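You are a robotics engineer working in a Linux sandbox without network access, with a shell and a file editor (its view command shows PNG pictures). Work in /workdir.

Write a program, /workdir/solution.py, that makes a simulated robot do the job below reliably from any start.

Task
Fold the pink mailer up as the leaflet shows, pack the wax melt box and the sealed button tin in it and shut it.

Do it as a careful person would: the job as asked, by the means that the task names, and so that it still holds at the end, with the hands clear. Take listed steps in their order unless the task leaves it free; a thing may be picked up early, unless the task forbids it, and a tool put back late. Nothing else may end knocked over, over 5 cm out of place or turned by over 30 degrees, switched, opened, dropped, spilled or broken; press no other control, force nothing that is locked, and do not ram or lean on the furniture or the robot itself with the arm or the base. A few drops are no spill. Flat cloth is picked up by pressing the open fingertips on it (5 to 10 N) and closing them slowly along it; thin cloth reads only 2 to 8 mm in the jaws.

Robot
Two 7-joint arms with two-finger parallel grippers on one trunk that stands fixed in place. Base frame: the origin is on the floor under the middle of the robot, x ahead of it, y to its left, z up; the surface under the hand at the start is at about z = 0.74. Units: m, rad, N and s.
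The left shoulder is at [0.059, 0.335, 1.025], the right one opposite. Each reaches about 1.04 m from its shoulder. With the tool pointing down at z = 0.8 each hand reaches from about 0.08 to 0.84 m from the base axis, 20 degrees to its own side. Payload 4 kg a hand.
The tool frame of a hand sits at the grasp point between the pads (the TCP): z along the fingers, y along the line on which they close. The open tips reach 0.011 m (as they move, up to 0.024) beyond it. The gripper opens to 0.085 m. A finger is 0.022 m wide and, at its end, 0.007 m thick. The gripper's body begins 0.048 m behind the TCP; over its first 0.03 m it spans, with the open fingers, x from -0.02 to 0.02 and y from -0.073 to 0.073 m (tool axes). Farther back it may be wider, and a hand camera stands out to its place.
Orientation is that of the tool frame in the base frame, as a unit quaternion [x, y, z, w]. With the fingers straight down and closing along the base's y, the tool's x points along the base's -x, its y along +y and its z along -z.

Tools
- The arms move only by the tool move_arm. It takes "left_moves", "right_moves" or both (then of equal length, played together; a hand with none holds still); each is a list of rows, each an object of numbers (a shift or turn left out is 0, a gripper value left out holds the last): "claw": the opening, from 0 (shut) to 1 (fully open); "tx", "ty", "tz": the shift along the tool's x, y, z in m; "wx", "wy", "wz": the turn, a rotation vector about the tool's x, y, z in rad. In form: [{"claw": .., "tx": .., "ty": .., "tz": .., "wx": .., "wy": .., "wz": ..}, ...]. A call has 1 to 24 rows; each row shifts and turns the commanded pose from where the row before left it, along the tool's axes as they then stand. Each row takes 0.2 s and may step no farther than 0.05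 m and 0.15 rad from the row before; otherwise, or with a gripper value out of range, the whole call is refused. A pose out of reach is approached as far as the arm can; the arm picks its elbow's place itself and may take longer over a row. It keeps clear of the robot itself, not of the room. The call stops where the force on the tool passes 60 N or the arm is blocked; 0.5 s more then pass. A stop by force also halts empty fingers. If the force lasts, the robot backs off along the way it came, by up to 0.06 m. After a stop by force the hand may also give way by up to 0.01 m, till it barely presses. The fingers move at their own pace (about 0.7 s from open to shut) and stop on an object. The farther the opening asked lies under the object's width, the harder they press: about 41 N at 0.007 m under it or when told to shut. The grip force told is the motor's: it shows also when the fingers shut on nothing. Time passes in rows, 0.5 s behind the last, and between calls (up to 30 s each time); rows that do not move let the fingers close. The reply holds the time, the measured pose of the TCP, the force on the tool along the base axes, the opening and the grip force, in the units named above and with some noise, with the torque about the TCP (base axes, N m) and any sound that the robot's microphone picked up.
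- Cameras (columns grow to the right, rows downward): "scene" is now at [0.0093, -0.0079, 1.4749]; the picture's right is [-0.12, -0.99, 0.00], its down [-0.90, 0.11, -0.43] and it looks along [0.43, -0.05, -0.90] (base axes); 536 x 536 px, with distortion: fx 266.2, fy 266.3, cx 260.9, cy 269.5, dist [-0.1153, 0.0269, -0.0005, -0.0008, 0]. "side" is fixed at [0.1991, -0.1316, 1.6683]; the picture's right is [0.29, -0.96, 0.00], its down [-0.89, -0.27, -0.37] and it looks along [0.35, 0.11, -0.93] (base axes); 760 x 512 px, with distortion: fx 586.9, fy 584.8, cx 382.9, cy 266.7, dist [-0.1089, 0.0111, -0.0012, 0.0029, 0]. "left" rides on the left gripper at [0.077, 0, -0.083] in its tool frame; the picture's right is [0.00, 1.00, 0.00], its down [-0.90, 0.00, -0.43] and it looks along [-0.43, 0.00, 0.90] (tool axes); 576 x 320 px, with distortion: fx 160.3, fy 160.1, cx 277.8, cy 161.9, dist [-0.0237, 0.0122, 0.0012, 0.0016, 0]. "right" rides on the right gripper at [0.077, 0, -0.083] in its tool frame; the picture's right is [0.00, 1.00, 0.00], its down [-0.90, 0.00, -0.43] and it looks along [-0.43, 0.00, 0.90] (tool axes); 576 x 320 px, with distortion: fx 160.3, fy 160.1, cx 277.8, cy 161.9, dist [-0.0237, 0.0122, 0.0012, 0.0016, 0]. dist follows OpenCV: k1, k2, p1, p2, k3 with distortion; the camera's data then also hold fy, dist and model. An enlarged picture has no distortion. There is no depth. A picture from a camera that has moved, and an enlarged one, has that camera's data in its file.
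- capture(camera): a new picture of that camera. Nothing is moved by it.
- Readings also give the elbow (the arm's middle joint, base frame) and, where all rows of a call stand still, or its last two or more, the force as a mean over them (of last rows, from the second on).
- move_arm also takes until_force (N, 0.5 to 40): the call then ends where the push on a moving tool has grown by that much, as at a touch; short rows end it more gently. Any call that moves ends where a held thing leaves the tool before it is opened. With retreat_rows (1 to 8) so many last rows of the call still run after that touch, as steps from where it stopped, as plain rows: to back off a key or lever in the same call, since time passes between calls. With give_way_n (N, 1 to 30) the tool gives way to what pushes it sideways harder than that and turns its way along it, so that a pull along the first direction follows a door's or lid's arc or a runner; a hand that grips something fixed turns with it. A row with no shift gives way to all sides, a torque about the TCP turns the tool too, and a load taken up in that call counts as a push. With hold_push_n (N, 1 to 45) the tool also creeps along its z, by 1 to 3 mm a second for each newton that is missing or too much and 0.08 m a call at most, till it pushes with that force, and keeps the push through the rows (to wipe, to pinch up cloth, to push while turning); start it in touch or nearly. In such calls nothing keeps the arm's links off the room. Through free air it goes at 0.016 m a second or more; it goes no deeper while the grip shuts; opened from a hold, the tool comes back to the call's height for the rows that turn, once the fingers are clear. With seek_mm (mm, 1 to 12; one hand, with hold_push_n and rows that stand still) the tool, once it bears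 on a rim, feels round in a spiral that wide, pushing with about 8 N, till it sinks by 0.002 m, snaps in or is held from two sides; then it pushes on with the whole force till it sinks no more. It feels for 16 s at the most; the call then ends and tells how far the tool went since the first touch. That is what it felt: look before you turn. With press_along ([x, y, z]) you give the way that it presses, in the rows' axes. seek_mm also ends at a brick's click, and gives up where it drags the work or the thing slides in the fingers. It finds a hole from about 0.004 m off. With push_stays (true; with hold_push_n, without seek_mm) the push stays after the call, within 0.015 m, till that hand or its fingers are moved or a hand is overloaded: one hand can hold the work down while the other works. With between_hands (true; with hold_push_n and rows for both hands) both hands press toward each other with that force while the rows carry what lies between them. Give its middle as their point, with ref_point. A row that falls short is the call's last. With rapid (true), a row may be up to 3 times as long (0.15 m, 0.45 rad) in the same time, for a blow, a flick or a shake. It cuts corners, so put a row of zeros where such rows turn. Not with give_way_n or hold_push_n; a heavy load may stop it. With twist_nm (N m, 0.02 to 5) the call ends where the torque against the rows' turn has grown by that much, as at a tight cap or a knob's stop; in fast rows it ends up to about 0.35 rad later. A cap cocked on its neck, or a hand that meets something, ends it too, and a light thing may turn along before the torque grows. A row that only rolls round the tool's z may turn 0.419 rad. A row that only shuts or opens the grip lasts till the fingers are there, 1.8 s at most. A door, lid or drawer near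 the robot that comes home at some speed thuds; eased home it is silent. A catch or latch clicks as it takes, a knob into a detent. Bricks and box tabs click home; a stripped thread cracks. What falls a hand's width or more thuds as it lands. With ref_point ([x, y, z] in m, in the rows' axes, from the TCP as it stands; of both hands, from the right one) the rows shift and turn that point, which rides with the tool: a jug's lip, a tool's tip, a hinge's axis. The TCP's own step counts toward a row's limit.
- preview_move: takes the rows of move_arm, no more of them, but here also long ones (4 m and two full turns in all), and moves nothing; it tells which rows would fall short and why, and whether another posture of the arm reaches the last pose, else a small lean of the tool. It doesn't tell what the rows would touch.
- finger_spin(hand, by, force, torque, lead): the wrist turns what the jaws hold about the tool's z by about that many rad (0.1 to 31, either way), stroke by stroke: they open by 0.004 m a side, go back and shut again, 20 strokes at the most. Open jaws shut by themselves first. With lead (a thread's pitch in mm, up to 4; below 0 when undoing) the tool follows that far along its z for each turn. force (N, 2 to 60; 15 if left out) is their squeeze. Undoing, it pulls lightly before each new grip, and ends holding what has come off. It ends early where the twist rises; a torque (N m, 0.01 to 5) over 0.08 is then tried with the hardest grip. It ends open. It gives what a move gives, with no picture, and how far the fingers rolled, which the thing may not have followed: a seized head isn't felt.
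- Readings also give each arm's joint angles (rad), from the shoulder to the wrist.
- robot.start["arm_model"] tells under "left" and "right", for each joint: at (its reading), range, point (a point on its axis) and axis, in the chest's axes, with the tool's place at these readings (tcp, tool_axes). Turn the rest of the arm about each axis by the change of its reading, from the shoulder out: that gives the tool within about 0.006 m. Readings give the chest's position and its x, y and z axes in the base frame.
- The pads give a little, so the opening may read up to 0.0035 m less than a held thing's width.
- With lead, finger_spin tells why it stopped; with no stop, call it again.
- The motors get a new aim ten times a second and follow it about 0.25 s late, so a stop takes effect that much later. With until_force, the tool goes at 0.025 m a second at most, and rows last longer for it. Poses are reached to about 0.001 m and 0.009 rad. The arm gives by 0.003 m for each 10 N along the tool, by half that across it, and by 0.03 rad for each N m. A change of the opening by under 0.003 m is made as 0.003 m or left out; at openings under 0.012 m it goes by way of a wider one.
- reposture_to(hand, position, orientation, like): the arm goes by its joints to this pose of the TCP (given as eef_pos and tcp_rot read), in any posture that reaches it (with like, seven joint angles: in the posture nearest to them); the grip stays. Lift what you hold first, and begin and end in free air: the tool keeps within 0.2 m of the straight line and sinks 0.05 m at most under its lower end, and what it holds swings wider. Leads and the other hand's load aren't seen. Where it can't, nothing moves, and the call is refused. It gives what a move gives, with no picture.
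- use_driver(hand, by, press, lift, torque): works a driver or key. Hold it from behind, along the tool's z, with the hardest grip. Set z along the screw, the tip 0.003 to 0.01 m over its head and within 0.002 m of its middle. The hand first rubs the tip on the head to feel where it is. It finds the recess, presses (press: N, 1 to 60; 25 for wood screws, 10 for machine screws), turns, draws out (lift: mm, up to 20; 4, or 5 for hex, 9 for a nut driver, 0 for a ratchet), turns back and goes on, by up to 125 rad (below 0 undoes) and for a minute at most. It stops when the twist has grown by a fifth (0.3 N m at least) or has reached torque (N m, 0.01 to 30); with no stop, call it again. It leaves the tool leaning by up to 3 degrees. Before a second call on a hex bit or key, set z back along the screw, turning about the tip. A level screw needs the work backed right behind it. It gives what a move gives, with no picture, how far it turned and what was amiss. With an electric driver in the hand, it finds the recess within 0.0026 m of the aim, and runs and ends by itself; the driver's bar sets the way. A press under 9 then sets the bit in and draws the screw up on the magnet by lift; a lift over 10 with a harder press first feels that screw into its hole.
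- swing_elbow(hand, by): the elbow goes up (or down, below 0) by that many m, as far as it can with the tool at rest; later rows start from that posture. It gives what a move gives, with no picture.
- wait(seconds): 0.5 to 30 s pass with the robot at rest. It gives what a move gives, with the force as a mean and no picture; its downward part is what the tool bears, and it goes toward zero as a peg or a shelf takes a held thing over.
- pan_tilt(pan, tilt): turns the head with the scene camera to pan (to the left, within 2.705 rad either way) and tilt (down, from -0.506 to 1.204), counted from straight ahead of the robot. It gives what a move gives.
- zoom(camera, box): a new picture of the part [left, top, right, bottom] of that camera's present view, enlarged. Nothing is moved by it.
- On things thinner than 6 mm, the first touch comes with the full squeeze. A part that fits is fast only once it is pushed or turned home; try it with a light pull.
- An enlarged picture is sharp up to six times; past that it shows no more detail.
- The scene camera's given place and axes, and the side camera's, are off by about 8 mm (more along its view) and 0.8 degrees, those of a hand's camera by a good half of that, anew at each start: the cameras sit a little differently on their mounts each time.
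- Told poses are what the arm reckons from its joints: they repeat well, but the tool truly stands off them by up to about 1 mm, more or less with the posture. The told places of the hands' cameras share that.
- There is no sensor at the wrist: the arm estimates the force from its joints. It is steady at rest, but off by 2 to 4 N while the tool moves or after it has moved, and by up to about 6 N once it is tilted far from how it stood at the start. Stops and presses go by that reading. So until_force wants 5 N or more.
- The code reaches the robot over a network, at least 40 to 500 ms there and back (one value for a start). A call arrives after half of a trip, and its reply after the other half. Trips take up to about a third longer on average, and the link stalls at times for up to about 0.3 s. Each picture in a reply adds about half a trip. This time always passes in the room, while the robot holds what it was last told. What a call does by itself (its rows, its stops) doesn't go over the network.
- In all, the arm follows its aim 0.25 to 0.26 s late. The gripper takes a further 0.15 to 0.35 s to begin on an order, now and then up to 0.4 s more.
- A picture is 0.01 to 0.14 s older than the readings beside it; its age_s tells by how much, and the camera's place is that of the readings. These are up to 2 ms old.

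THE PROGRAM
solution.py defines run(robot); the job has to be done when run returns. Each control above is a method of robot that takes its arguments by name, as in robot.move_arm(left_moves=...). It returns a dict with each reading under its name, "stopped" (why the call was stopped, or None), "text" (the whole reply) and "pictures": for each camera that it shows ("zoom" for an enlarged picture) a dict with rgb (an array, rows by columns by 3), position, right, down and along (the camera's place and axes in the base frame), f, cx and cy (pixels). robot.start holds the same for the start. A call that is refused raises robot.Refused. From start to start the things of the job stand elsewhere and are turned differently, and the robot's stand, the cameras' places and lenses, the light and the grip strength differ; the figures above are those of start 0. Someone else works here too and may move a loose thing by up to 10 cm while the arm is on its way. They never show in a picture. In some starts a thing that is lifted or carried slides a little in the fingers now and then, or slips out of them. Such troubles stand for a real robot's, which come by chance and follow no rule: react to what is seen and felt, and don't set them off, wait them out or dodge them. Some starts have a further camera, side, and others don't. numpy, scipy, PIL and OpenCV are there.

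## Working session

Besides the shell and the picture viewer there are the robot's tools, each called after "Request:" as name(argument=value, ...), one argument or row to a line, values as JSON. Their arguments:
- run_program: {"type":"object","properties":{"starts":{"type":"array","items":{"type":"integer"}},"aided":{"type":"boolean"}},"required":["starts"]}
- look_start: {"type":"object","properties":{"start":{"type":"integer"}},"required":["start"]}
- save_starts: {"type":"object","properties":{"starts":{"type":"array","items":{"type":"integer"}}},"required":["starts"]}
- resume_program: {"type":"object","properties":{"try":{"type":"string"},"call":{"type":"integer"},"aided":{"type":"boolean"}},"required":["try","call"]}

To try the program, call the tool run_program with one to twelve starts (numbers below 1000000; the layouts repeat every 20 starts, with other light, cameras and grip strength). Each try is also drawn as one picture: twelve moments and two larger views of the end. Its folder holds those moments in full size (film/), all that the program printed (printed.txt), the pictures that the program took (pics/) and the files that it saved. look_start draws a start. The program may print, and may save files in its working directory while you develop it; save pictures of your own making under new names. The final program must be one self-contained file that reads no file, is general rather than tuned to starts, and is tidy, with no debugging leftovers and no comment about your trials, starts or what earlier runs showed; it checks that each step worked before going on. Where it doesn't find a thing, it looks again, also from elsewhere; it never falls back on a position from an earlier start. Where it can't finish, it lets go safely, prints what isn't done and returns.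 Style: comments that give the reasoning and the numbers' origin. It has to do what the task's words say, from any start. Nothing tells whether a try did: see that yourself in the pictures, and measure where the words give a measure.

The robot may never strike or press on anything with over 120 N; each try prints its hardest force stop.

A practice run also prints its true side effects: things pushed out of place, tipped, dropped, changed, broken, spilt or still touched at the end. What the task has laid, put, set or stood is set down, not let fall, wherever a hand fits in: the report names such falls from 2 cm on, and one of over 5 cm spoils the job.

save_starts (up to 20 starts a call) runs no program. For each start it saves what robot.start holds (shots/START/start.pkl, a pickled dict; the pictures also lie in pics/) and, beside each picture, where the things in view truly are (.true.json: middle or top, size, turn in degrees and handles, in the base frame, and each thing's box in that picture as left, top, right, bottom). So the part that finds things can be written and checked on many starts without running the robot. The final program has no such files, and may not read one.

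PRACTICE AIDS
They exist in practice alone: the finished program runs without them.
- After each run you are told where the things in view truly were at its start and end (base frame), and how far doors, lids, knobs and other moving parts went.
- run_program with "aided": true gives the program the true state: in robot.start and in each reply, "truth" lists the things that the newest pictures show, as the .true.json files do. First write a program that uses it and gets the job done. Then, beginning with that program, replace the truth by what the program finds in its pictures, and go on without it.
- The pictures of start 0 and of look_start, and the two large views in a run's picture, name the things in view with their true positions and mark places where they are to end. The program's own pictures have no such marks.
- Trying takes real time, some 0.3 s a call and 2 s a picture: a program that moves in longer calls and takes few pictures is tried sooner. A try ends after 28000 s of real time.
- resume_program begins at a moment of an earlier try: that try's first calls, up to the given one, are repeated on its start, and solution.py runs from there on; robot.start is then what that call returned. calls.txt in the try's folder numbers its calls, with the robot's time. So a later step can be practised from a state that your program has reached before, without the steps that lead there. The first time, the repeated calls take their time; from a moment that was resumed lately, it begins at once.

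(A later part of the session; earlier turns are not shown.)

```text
truly, at the start (base frame, m): pink mailer middle [0.393, 0.003, 0.741], turned -94.0 degrees; wax melt box middle [0.561, 0.257, 0.748], turned 96.0 degrees; pink mailer inside top [0.397, 0.002, 0.743], turned -94.0 degrees; sealed button tin middle [0.651, -0.193, 0.748], turned -8.0 degrees; pink mailer right lid wing middle [0.554, -0.114, 0.741], turned to 0.0 degrees (shut 90.0, open 0.0); pink mailer right back ear middle [0.469, -0.115, 0.741], turned to 0.0 degrees (shut 90.0, open 0.0); pink mailer right wall top middle [0.383, -0.159, 0.741], turned to 0.0 degrees (shut 90.0, open 0.0); pink mailer right outer wall middle [0.385, -0.123, 0.741], turned to -0.0 degrees (shut 90.0, open 0.0); pink mailer right inner wall middle [0.381, -0.194, 0.741], turned to 0.0 degrees (shut 90.0, open 0.0); pink mailer lid middle [0.561, -0.008, 0.741], turned to -0.0 degrees (shut 90.0, open 0.0); pink mailer back wall middle [0.478, -0.003, 0.741], turned to -0.0 degrees (shut 90.0, open 0.0); pink mailer tuck flap middle [0.641, -0.013, 0.741], turned to -0.0 degrees (shut 90.0, open 0.0); pink mailer left inner wall middle [0.406, 0.199, 0.741], turned to 0.0 degrees (shut 90.0, open 0.0); pink mailer left wall top middle [0.404, 0.164, 0.741], turned to 0.0 degrees (shut 90.0, open 0.0); pink mailer right front ear middle [0.303, -0.105, 0.741], turned to -0.0 degrees (shut 90.0, open 0.0); pink mailer left outer wall middle [0.401, 0.128, 0.741], turned to -0.0 degrees (shut 90.0, open 0.0)
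truly, at the end (base frame, m): pink mailer middle [0.454, 0.0, 0.741], turned -91.0 degrees; wax melt box middle [0.452, 0.042, 0.751], turned -1.0 degrees; pink mailer inside top [0.458, 0.0, 0.743], turned -91.0 degrees; pink viola blotter middle [0.346, 0.462, 0.754], turned -90.0 degrees; corrugated card layer middle [0.429, 0.462, 0.754], turned -90.0 degrees; ribbed drying rack middle [0.471, 0.462, 0.746], turned -90.0 degrees; blue daisy blotter middle [0.512, 0.462, 0.754], turned -90.0 degrees; corrugated card layer middle [0.595, 0.462, 0.754], turned -90.0 degrees; brass v letter middle [0.59, -0.477, 0.754], turned -90.0 degrees; pink mailer left wall top middle [0.455, 0.09, 0.806], turned to 92.8 degrees (shut 90.0, open 0.0); pink mailer right wall top middle [0.454, -0.09, 0.806], turned to 92.9 degrees (shut 90.0, open 0.0); brass k letter middle [0.59, -0.527, 0.754], turned -90.0 degrees; pink mailer left front ear middle [0.426, 0.091, 0.773], turned to 89.5 degrees (shut 90.0, open 0.0); pink mailer left outer wall middle [0.455, 0.094, 0.774], turned to 89.6 degrees (shut 90.0, open 0.0); pink mailer right front ear middle [0.424, -0.09, 0.773], turned to 89.5 degrees (shut 90.0, open 0.0); pink mailer right outer wall middle [0.454, -0.093, 0.774], turned to 89.6 degrees (shut 90.0, open 0.0)
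truly, parts that move: pink mailer right lid wing turns from 90 (shut) to 0 (open) degrees: 0 at the start, -6 to 172 on the way, 94.3 at the end; pink mailer right back ear turns from 90 (shut) to 0 (open) degrees: 0 at the start, -73.2 to 169.2 on the way, 89.5 at the end; pink mailer right wall top turns from 90 (shut) to 0 (open) degrees: 0 at the start, 0 to 99.3 on the way, 92.9 at the end; pink mailer right outer wall turns from 90 (shut) to 0 (open) degrees: -0 at the start, -0 to 90.4 on the way, 89.6 at the end; pink mailer right inner wall turns from 90 (shut) to 0 (open) degrees: 0 at the start, 0 to 110.3 on the way, 86.5 at the end; pink mailer lid turns from 90 (shut) to 0 (open) degrees: -0 at the start, -59.8 to 91.4 on the way, 91.4 at the end; pink mailer back wall turns from 90 (shut) to 0 (open) degrees: -0 at the start, -0.3 to 160.8 on the way, 91.2 at the end; pink mailer tuck flap turns from 90 (shut) to 0 (open) degrees: -0 at the start, -0.1 to 120.8 on the way, 88.2 at the end
The mailer is folded, packed and shut.

start 12011: the program ran to its end; ended at 861 s after 351 calls; force stops 0; side effects: none; picture: runs/068_start12011/film.png
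truly, at the start (base frame, m): pink mailer middle [0.416, 0.026, 0.741], turned -70.0 degrees; wax melt box middle [0.667, 0.277, 0.748], turned 98.0 degrees; pink mailer inside top [0.42, 0.028, 0.743], turned -70.0 degrees; sealed button tin middle [0.635, -0.232, 0.748], turned -180.0 degrees; pink mailer right inner wall middle [0.482, -0.159, 0.741], turned to 0.0 degrees (shut 90.0, open 0.0); pink mailer right wall top middle [0.47, -0.126, 0.741], turned to 0.0 degrees (shut 90.0, open 0.0); pink mailer right outer wall middle [0.458, -0.092, 0.741], turned to -0.0 degrees (shut 90.0, open 0.0); pink mailer right back ear middle [0.533, -0.052, 0.741], turned to 0.0 degrees (shut 90.0, open 0.0); pink mailer left lid wing middle [0.539, 0.183, 0.741], turned to 0.0 degrees (shut 90.0, open 0.0); pink mailer left back ear middle [0.457, 0.161, 0.741], turned to 0.0 degrees (shut 90.0, open 0.0); pink mailer right front ear middle [0.375, -0.108, 0.741], turned to -0.0 degrees (shut 90.0, open 0.0); pink mailer left inner wall middle [0.35, 0.212, 0.741], turned to 0.0 degrees (shut 90.0, open 0.0); pink mailer left wall top middle [0.362, 0.179, 0.741], turned to 0.0 degrees (shut 90.0, open 0.0); pink mailer left outer wall middle [0.374, 0.145, 0.741], turned to -0.0 degrees (shut 90.0, open 0.0); pink mailer right lid wing middle [0.61, -0.017, 0.741], turned to 0.0 degrees (shut 90.0, open 0.0); pink mailer lid middle [0.575, 0.083, 0.741], turned to -0.0 degrees (shut 90.0, open 0.0)
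truly, at the end (base frame, m): pink mailer middle [0.456, 0.001, 0.741], turned -89.0 degrees; wax melt box middle [0.454, 0.041, 0.751], turned 2.0 degrees; pink mailer inside top [0.46, 0.001, 0.743], turned -89.0 degrees; sealed button tin middle [0.456, -0.017, 0.751], turned -159.0 degrees; pink viola blotter middle [0.346, 0.462, 0.754], turned -90.0 degrees; corrugated card layer middle [0.429, 0.462, 0.754], turned -90.0 degrees; ribbed drying rack middle [0.471, 0.462, 0.746], turned -90.0 degrees; blue daisy blotter middle [0.512, 0.462, 0.754], turned -90.0 degrees; corrugated card layer middle [0.595, 0.462, 0.754], turned -90.0 degrees; brass v letter middle [0.59, -0.477, 0.754], turned -90.0 degrees; pink mailer left wall top middle [0.454, 0.091, 0.806], turned to 92.5 degrees (shut 90.0, open 0.0); brass k letter middle [0.59, -0.527, 0.754], turned -90.0 degrees; pink mailer right wall top middle [0.458, -0.089, 0.806], turned to 92.2 degrees (shut 90.0, open 0.0); pink mailer left front ear middle [0.424, 0.09, 0.773], turned to 89.5 degrees (shut 90.0, open 0.0); pink mailer left outer wall middle [0.454, 0.095, 0.774], turned to 89.6 degrees (shut 90.0, open 0.0); pink mailer right front ear middle [0.428, -0.09, 0.773], turned to 89.5 degrees (shut 90.0, open 0.0)
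truly, parts that move: pink mailer right inner wall turns from 90 (shut) to 0 (open) degrees: 0 at the start, 0 to 108.9 on the way, 87.1 at the end; pink mailer right wall top turns from 90 (shut) to 0 (open) degrees: 0 at the start, 0 to 99.5 on the way, 92.2 at the end; pink mailer right outer wall turns from 90 (shut) to 0 (open) degrees: -0 at the start, -0 to 90.4 on the way, 89.6 at the end; pink mailer right back ear turns from 90 (shut) to 0 (open) degrees: 0 at the start, -71.3 to 168 on the way, 89.5 at the end; pink mailer left lid wing turns from 90 (shut) to 0 (open) degrees: 0 at the start, 0 to 172 on the way, 91 at the end; pink mailer left back ear turns from 90 (shut) to 0 (open) degrees: 0 at the start, -39.8 to 164.5 on the way, 89.5 at the end; pink mailer right front ear turns from 90 (shut) to 0 (open) degrees: -0 at the start, -2.3 to 168.5 on the way, 89.5 at the end; pink mailer left inner wall turns from 90 (shut) to 0 (open) degrees: 0 at the start, 0 to 110.7 on the way, 86.8 at the end
fold the back wall: the right hand does not hold the lid
The mailer is folded, packed and shut.

start 13033: the program ran to its end; ended at 769 s after 355 calls; force stops 0; side effects: none; picture: runs/068_start13033/film.png
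truly, at the start (base frame, m): pink mailer middle [0.371, -0.053, 0.741], turned -114.0 degrees; wax melt box middle [0.56, 0.224, 0.748], turned -100.0 degrees; pink mailer inside top [0.375, -0.055, 0.743], turned -114.0 degrees; sealed button tin middle [0.518, -0.306, 0.748], turned 82.0 degrees; pink mailer right lid wing middle [0.482, -0.218, 0.741], turned to 0.0 degrees (shut 90.0, open 0.0); brass v letter middle [0.54, -0.527, 0.754], turned -90.0 degrees; brass diamond ornament middle [0.606, -0.527, 0.754], turned -90.0 degrees; pink mailer right back ear middle [0.402, -0.19, 0.741], turned to 0.0 degrees (shut 90.0, open 0.0); brass k letter middle [0.54, -0.577, 0.754], turned -90.0 degrees; pink mailer left inner wall middle [0.451, 0.127, 0.741], turned to 0.0 degrees (shut 90.0, open 0.0); brass t letter middle [0.672, -0.527, 0.754], turned -90.0 degrees; pink mailer tuck flap middle [0.598, -0.154, 0.741], turned to -0.0 degrees (shut 90.0, open 0.0); green type tray middle [0.625, -0.552, 0.744], turned -90.0 degrees; brass e letter middle [0.606, -0.577, 0.754], turned -90.0 degrees; pink mailer left wall top middle [0.437, 0.095, 0.741], turned to 0.0 degrees (shut 90.0, open 0.0); pink mailer lid middle [0.525, -0.122, 0.741], turned to -0.0 degrees (shut 90.0, open 0.0)
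truly, at the end (base frame, m): pink mailer middle [0.453, 0.0, 0.741], turned -90.0 degrees; wax melt box middle [0.449, 0.042, 0.751], turned 180.0 degrees; pink mailer inside top [0.457, 0.0, 0.743], turned -90.0 degrees; sealed button tin middle [0.451, -0.018, 0.751], turned 99.0 degrees; corrugated card layer middle [0.379, 0.412, 0.754], turned -90.0 degrees; ribbed drying rack middle [0.421, 0.412, 0.746], turned -90.0 degrees; blue daisy blotter middle [0.462, 0.412, 0.754], turned -90.0 degrees; pink viola blotter middle [0.296, 0.412, 0.754], turned -90.0 degrees; corrugated card layer middle [0.545, 0.412, 0.754], turned -90.0 degrees; brass v letter middle [0.54, -0.527, 0.754], turned -90.0 degrees; brass wing nut middle [0.548, 0.548, 0.757], turned -90.0 degrees; pink mailer left wall top middle [0.453, 0.091, 0.806], turned to 92.4 degrees (shut 90.0, open 0.0); brass k letter middle [0.54, -0.577, 0.754], turned -90.0 degrees; pink mailer right wall top middle [0.453, -0.09, 0.806], turned to 92.9 degrees (shut 90.0, open 0.0); flower press base middle [0.442, 0.62, 0.772], turned -90.0 degrees; brass diamond ornament middle [0.606, -0.527, 0.754], turned -90.0 degrees
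truly, parts that move: pink mailer right lid wing turns from 90 (shut) to 0 (open) degrees: 0 at the start, -5.9 to 172 on the way, 89.7 at the end; pink mailer right back ear turns from 90 (shut) to 0 (open) degrees: 0 at the start, -72.8 to 168.3 on the way, 89.5 at the end; pink mailer left inner wall turns from 90 (shut) to 0 (open) degrees: 0 at the start, 0 to 110.3 on the way, 87 at the end; pink mailer tuck flap turns from 90 (shut) to 0 (open) degrees: -0 at the start, -0 to 119.7 on the way, 88.2 at the end; pink mailer left wall top turns from 90 (shut) to 0 (open) degrees: 0 at the start, 0 to 99.3 on the way, 92.4 at the end; pink mailer lid turns from 90 (shut) to 0 (open) degrees: -0 at the start, -59.5 to 91.4 on the way, 91.4 at the end; pink mailer right inner wall turns from 90 (shut) to 0 (open) degrees: 0 at the start, 0 to 105.8 on the way, 86.4 at the end; pink mailer left outer wall turns from 90 (shut) to 0 (open) degrees: -0 at the start, -0.7 to 90.4 on the way, 89.6 at the end
The mailer is folded, packed and shut.

start 14038: the program ran to its end; ended at 669 s after 322 calls; force stops 0; side effects: none; picture: runs/068_start14038/film.png
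truly, at the start (base frame, m): pink mailer middle [0.457, 0.015, 0.741], turned -83.0 degrees; wax melt box middle [0.66, 0.242, 0.748], turned -19.0 degrees; pink mailer inside top [0.461, 0.015, 0.743], turned -83.0 degrees; sealed button tin middle [0.617, -0.223, 0.748], turned -36.0 degrees; pink mailer right inner wall middle [0.482, -0.181, 0.741], turned to 0.0 degrees (shut 90.0, open 0.0); pink mailer right wall top middle [0.477, -0.146, 0.741], turned to 0.0 degrees (shut 90.0, open 0.0); pink mailer right outer wall middle [0.473, -0.11, 0.741], turned to -0.0 degrees (shut 90.0, open 0.0); pink mailer right back ear middle [0.554, -0.087, 0.741], turned to 0.0 degrees (shut 90.0, open 0.0); pink mailer right front ear middle [0.388, -0.108, 0.741], turned to -0.0 degrees (shut 90.0, open 0.0); pink mailer left inner wall middle [0.432, 0.21, 0.741], turned to 0.0 degrees (shut 90.0, open 0.0); pink mailer left wall top middle [0.436, 0.175, 0.741], turned to 0.0 degrees (shut 90.0, open 0.0); pink mailer left back ear middle [0.525, 0.137, 0.741], turned to 0.0 degrees (shut 90.0, open 0.0); pink mailer left outer wall middle [0.441, 0.139, 0.741], turned to -0.0 degrees (shut 90.0, open 0.0); pink mailer right lid wing middle [0.637, -0.069, 0.741], turned to 0.0 degrees (shut 90.0, open 0.0); pink mailer left lid wing middle [0.61, 0.141, 0.741], turned to 0.0 degrees (shut 90.0, open 0.0); pink mailer left front ear middle [0.36, 0.116, 0.741], turned to -0.0 degrees (shut 90.0, open 0.0)
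truly, at the end (base frame, m): pink mailer middle [0.452, 0.001, 0.741], turned -89.0 degrees; wax melt box middle [0.451, 0.041, 0.751], turned -179.0 degrees; pink mailer inside top [0.456, 0.001, 0.743], turned -89.0 degrees; sealed button tin middle [0.451, -0.018, 0.751], turned -16.0 degrees; corrugated card layer middle [0.429, 0.412, 0.754], turned -90.0 degrees; pink viola blotter middle [0.346, 0.412, 0.754], turned -90.0 degrees; ribbed drying rack middle [0.471, 0.412, 0.746], turned -90.0 degrees; blue daisy blotter middle [0.512, 0.412, 0.754], turned -90.0 degrees; corrugated card layer middle [0.595, 0.412, 0.754], turned -90.0 degrees; pink mailer left wall top middle [0.45, 0.091, 0.806], turned to 92.2 degrees (shut 90.0, open 0.0); brass v letter middle [0.59, -0.527, 0.754], turned -90.0 degrees; pink mailer right wall top middle [0.453, -0.089, 0.806], turned to 92.9 degrees (shut 90.0, open 0.0); flower press base middle [0.492, 0.62, 0.772], turned -90.0 degrees; brass wing nut middle [0.598, 0.548, 0.757], turned -90.0 degrees; pink mailer left front ear middle [0.421, 0.09, 0.773], turned to 89.5 degrees (shut 90.0, open 0.0); pink mailer left outer wall middle [0.45, 0.094, 0.774], turned to 89.6 degrees (shut 90.0, open 0.0)
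truly, parts that move: pink mailer right inner wall turns from 90 (shut) to 0 (open) degrees: 0 at the start, 0 to 109.4 on the way, 86.5 at the end; pink mailer right wall top turns from 90 (shut) to 0 (open) degrees: 0 at the start, 0 to 99.4 on the way, 92.9 at the end; pink mailer right outer wall turns from 90 (shut) to 0 (open) degrees: -0 at the start, -0 to 90.4 on the way, 89.6 at the end; pink mailer right back ear turns from 90 (shut) to 0 (open) degrees: 0 at the start, -67.4 to 166.9 on the way, 89.5 at the end; pink mailer right front ear turns from 90 (shut) to 0 (open) degrees: -0 at the start, -4.4 to 168.4 on the way, 89.5 at the end; pink mailer left inner wall turns from 90 (shut) to 0 (open) degrees: 0 at the start, 0 to 108.3 on the way, 87.1 at the end; pink mailer left wall top turns from 90 (shut) to 0 (open) degrees: 0 at the start, 0 to 99.3 on the way, 92.2 at the end; pink mailer left back ear turns from 90 (shut) to 0 (open) degrees: 0 at the start, -36 to 171.1 on the way, 89.5 at the end
The mailer is folded, packed and shut.
```

```bash
cd /workdir; ls runs/068_start6001/pics/*.png | sed 's/.*\///' | tail -16| tr '\n' ' '; echo; grep -n "wait" runs/068_start6001/calls.txt runs/068_start12011/calls.txt runs/065_start2032/calls.txt | head; sed -n 72,125p runs/068_start6001/calls.txt | awk '{printf "%s:%s:%s ",$1,$2,substr($4,1,4)}'; echo; ls runs/068_start12011/pics/*.png | sed 's/.*\///' | sed -n 18,36p | tr '\n' ' '; echo;  sed -n 60,125p runs/068_start12011/calls.txt | awk '{printf "%s:%s:%s ",$1,$2,substr($4,1,4)}'
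```

```text
058_zoom.png 065_zoom.png 066_left.png 067_right.png 086_zoom.png 087_left.png 094_zoom.png 095_left.png 123_zoom.png 124_right.png 138_zoom.png 139_left.png 163_zoom.png 164_left.png 188_zoom.png 189_left.png 
runs/068_start6001/calls.txt:91:91 178.6 s wait
runs/068_start12011/calls.txt:109:109 260.0 s wait
runs/068_start12011/calls.txt:158:158 414.5 s wait
runs/068_start12011/calls.txt:341:341 834.9 s wait
runs/065_start2032/calls.txt:84:84 182.9 s wait
runs/065_start2032/calls.txt:159:159 389.7 s wait
runs/065_start2032/calls.txt:342:342 771.2 s wait
72:135.3:move 73:137.6:move 74:137.7:zoom 75:138.0:capt 76:139.4:move 77:141.2:move 78:142.2:move 79:143.8:move 80:145.7:repo 81:151.3:move 82:152.7:move 83:154.6:move 84:156.7:move 85:158.5:move 86:163.9:move 87:164.9:move 88:165.9:move 89:167.0:move 90:168.0:move 91:178.6:wait 92:179.4:move 93:180.6:move 94:183.1:move 95:184.5:move 96:186.3:move 97:189.9:move 98:190.0:zoom 99:190.2:capt 100:191.8:move 101:192.8:move 102:194.0:move 103:195.2:move 104:196.2:move 105:197.4:move 106:199.8:move 107:202.2:repo 108:211.3:repo 109:216.7:move 110:219.0:move 111:219.1:zoom 112:219.3:capt 113:220.6:move 114:222.0:move 115:222.8:move 116:224.5:repo 117:230.1:move 118:231.9:move 119:232.9:move 120:234.3:move 121:236.1:move 122:237.3:move 123:238.3:move 124:240.5:move 125:241.7:move 
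042_zoom.png 044_zoom.png 050_zoom.png 057_zoom.png 058_left.png 059_right.png 079_zoom.png 080_left.png 087_zoom.png 088_left.png 115_zoom.png 116_left.png 119_zoom.png 120_left.png 145_zoom.png 146_right.png 161_zoom.png 162_right.png 187_zoom.png 
60:128.5:move 61:128.9:zoom 62:129.7:capt 63:134.2:move 64:141.7:repo 65:148.2:move 66:150.7:move 67:151.3:zoom 68:151.9:capt 69:153.7:move 70:155.6:move 71:157.1:move 72:159.1:move 73:161.4:repo 74:167.2:move 75:168.9:move 76:171.1:move 77:172.8:move 78:174.8:move 79:176.3:move 80:177.6:move 81:179.5:move 82:181.2:move 83:182.5:move 84:184.0:move 85:187.3:move 86:193.3:repo 87:203.7:repo 88:209.4:move 89:211.9:move 90:212.3:zoom 91:213.1:capt 92:214.8:move 93:215.2:zoom 94:215.9:capt 95:217.7:move 96:219.4:move 97:220.5:move 98:222.7:repo 99:229.2:move 100:231.0:move 101:233.1:move 102:235.6:move 103:238.1:move 104:243.9:move 105:245.0:move 106:246.4:move 107:247.8:move 108:249.1:move 109:260.0:wait 110:261.2:move 111:262.7:move 112:264.8:move 113:266.5:move 114:267.9:move 115:271.0:move 116:271.6:zoom 117:272.4:capt 118:275.3:move 119:278.0:repo 120:281.1:move 121:283.3:move 122:285.4:move 123:289.3:move 124:291.4:move 125:293.7:move 
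```

View /workdir/runs/068_start6001/film.png

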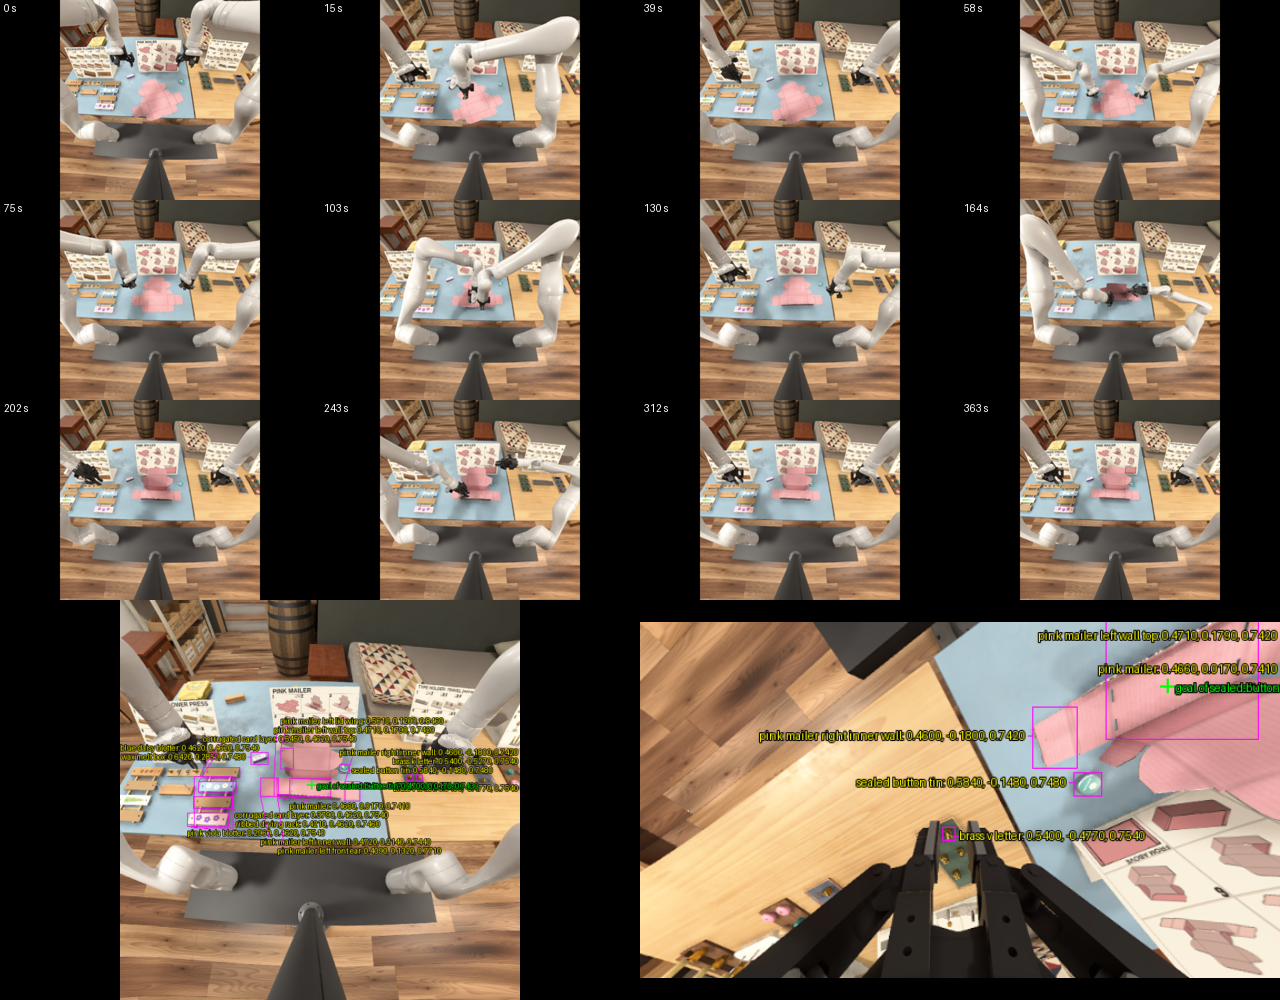

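```bash
cd /workdir; wc -l src/*.py solution.py; cmp solution.py dev/final_065.py && echo same; cat runs/068_start6001/printed.txt; ls runs/068_start6001/pics | grep png | sed -n 95,200p | tr '\n' ' '
```

```text
   170 src/a_geo.py
   152 src/b_arms.py
   275 src/c_vis.py
   868 src/d_job.py
  1465 solution.py
  2930 total
same
fold the back wall: the back wall has not stayed up
fold the back wall: the right hand does not hold the lid
fold the back wall: the right hand does not hold the lid
fold the back wall: the right hand does not hold the lid
Not done: fold the back wall, fold the right ears, fold the left ears, lock the left wall, lock the right wall, pack the wax melt box, pack the button tin, crease the flap, fold the wings, shut the lid
```

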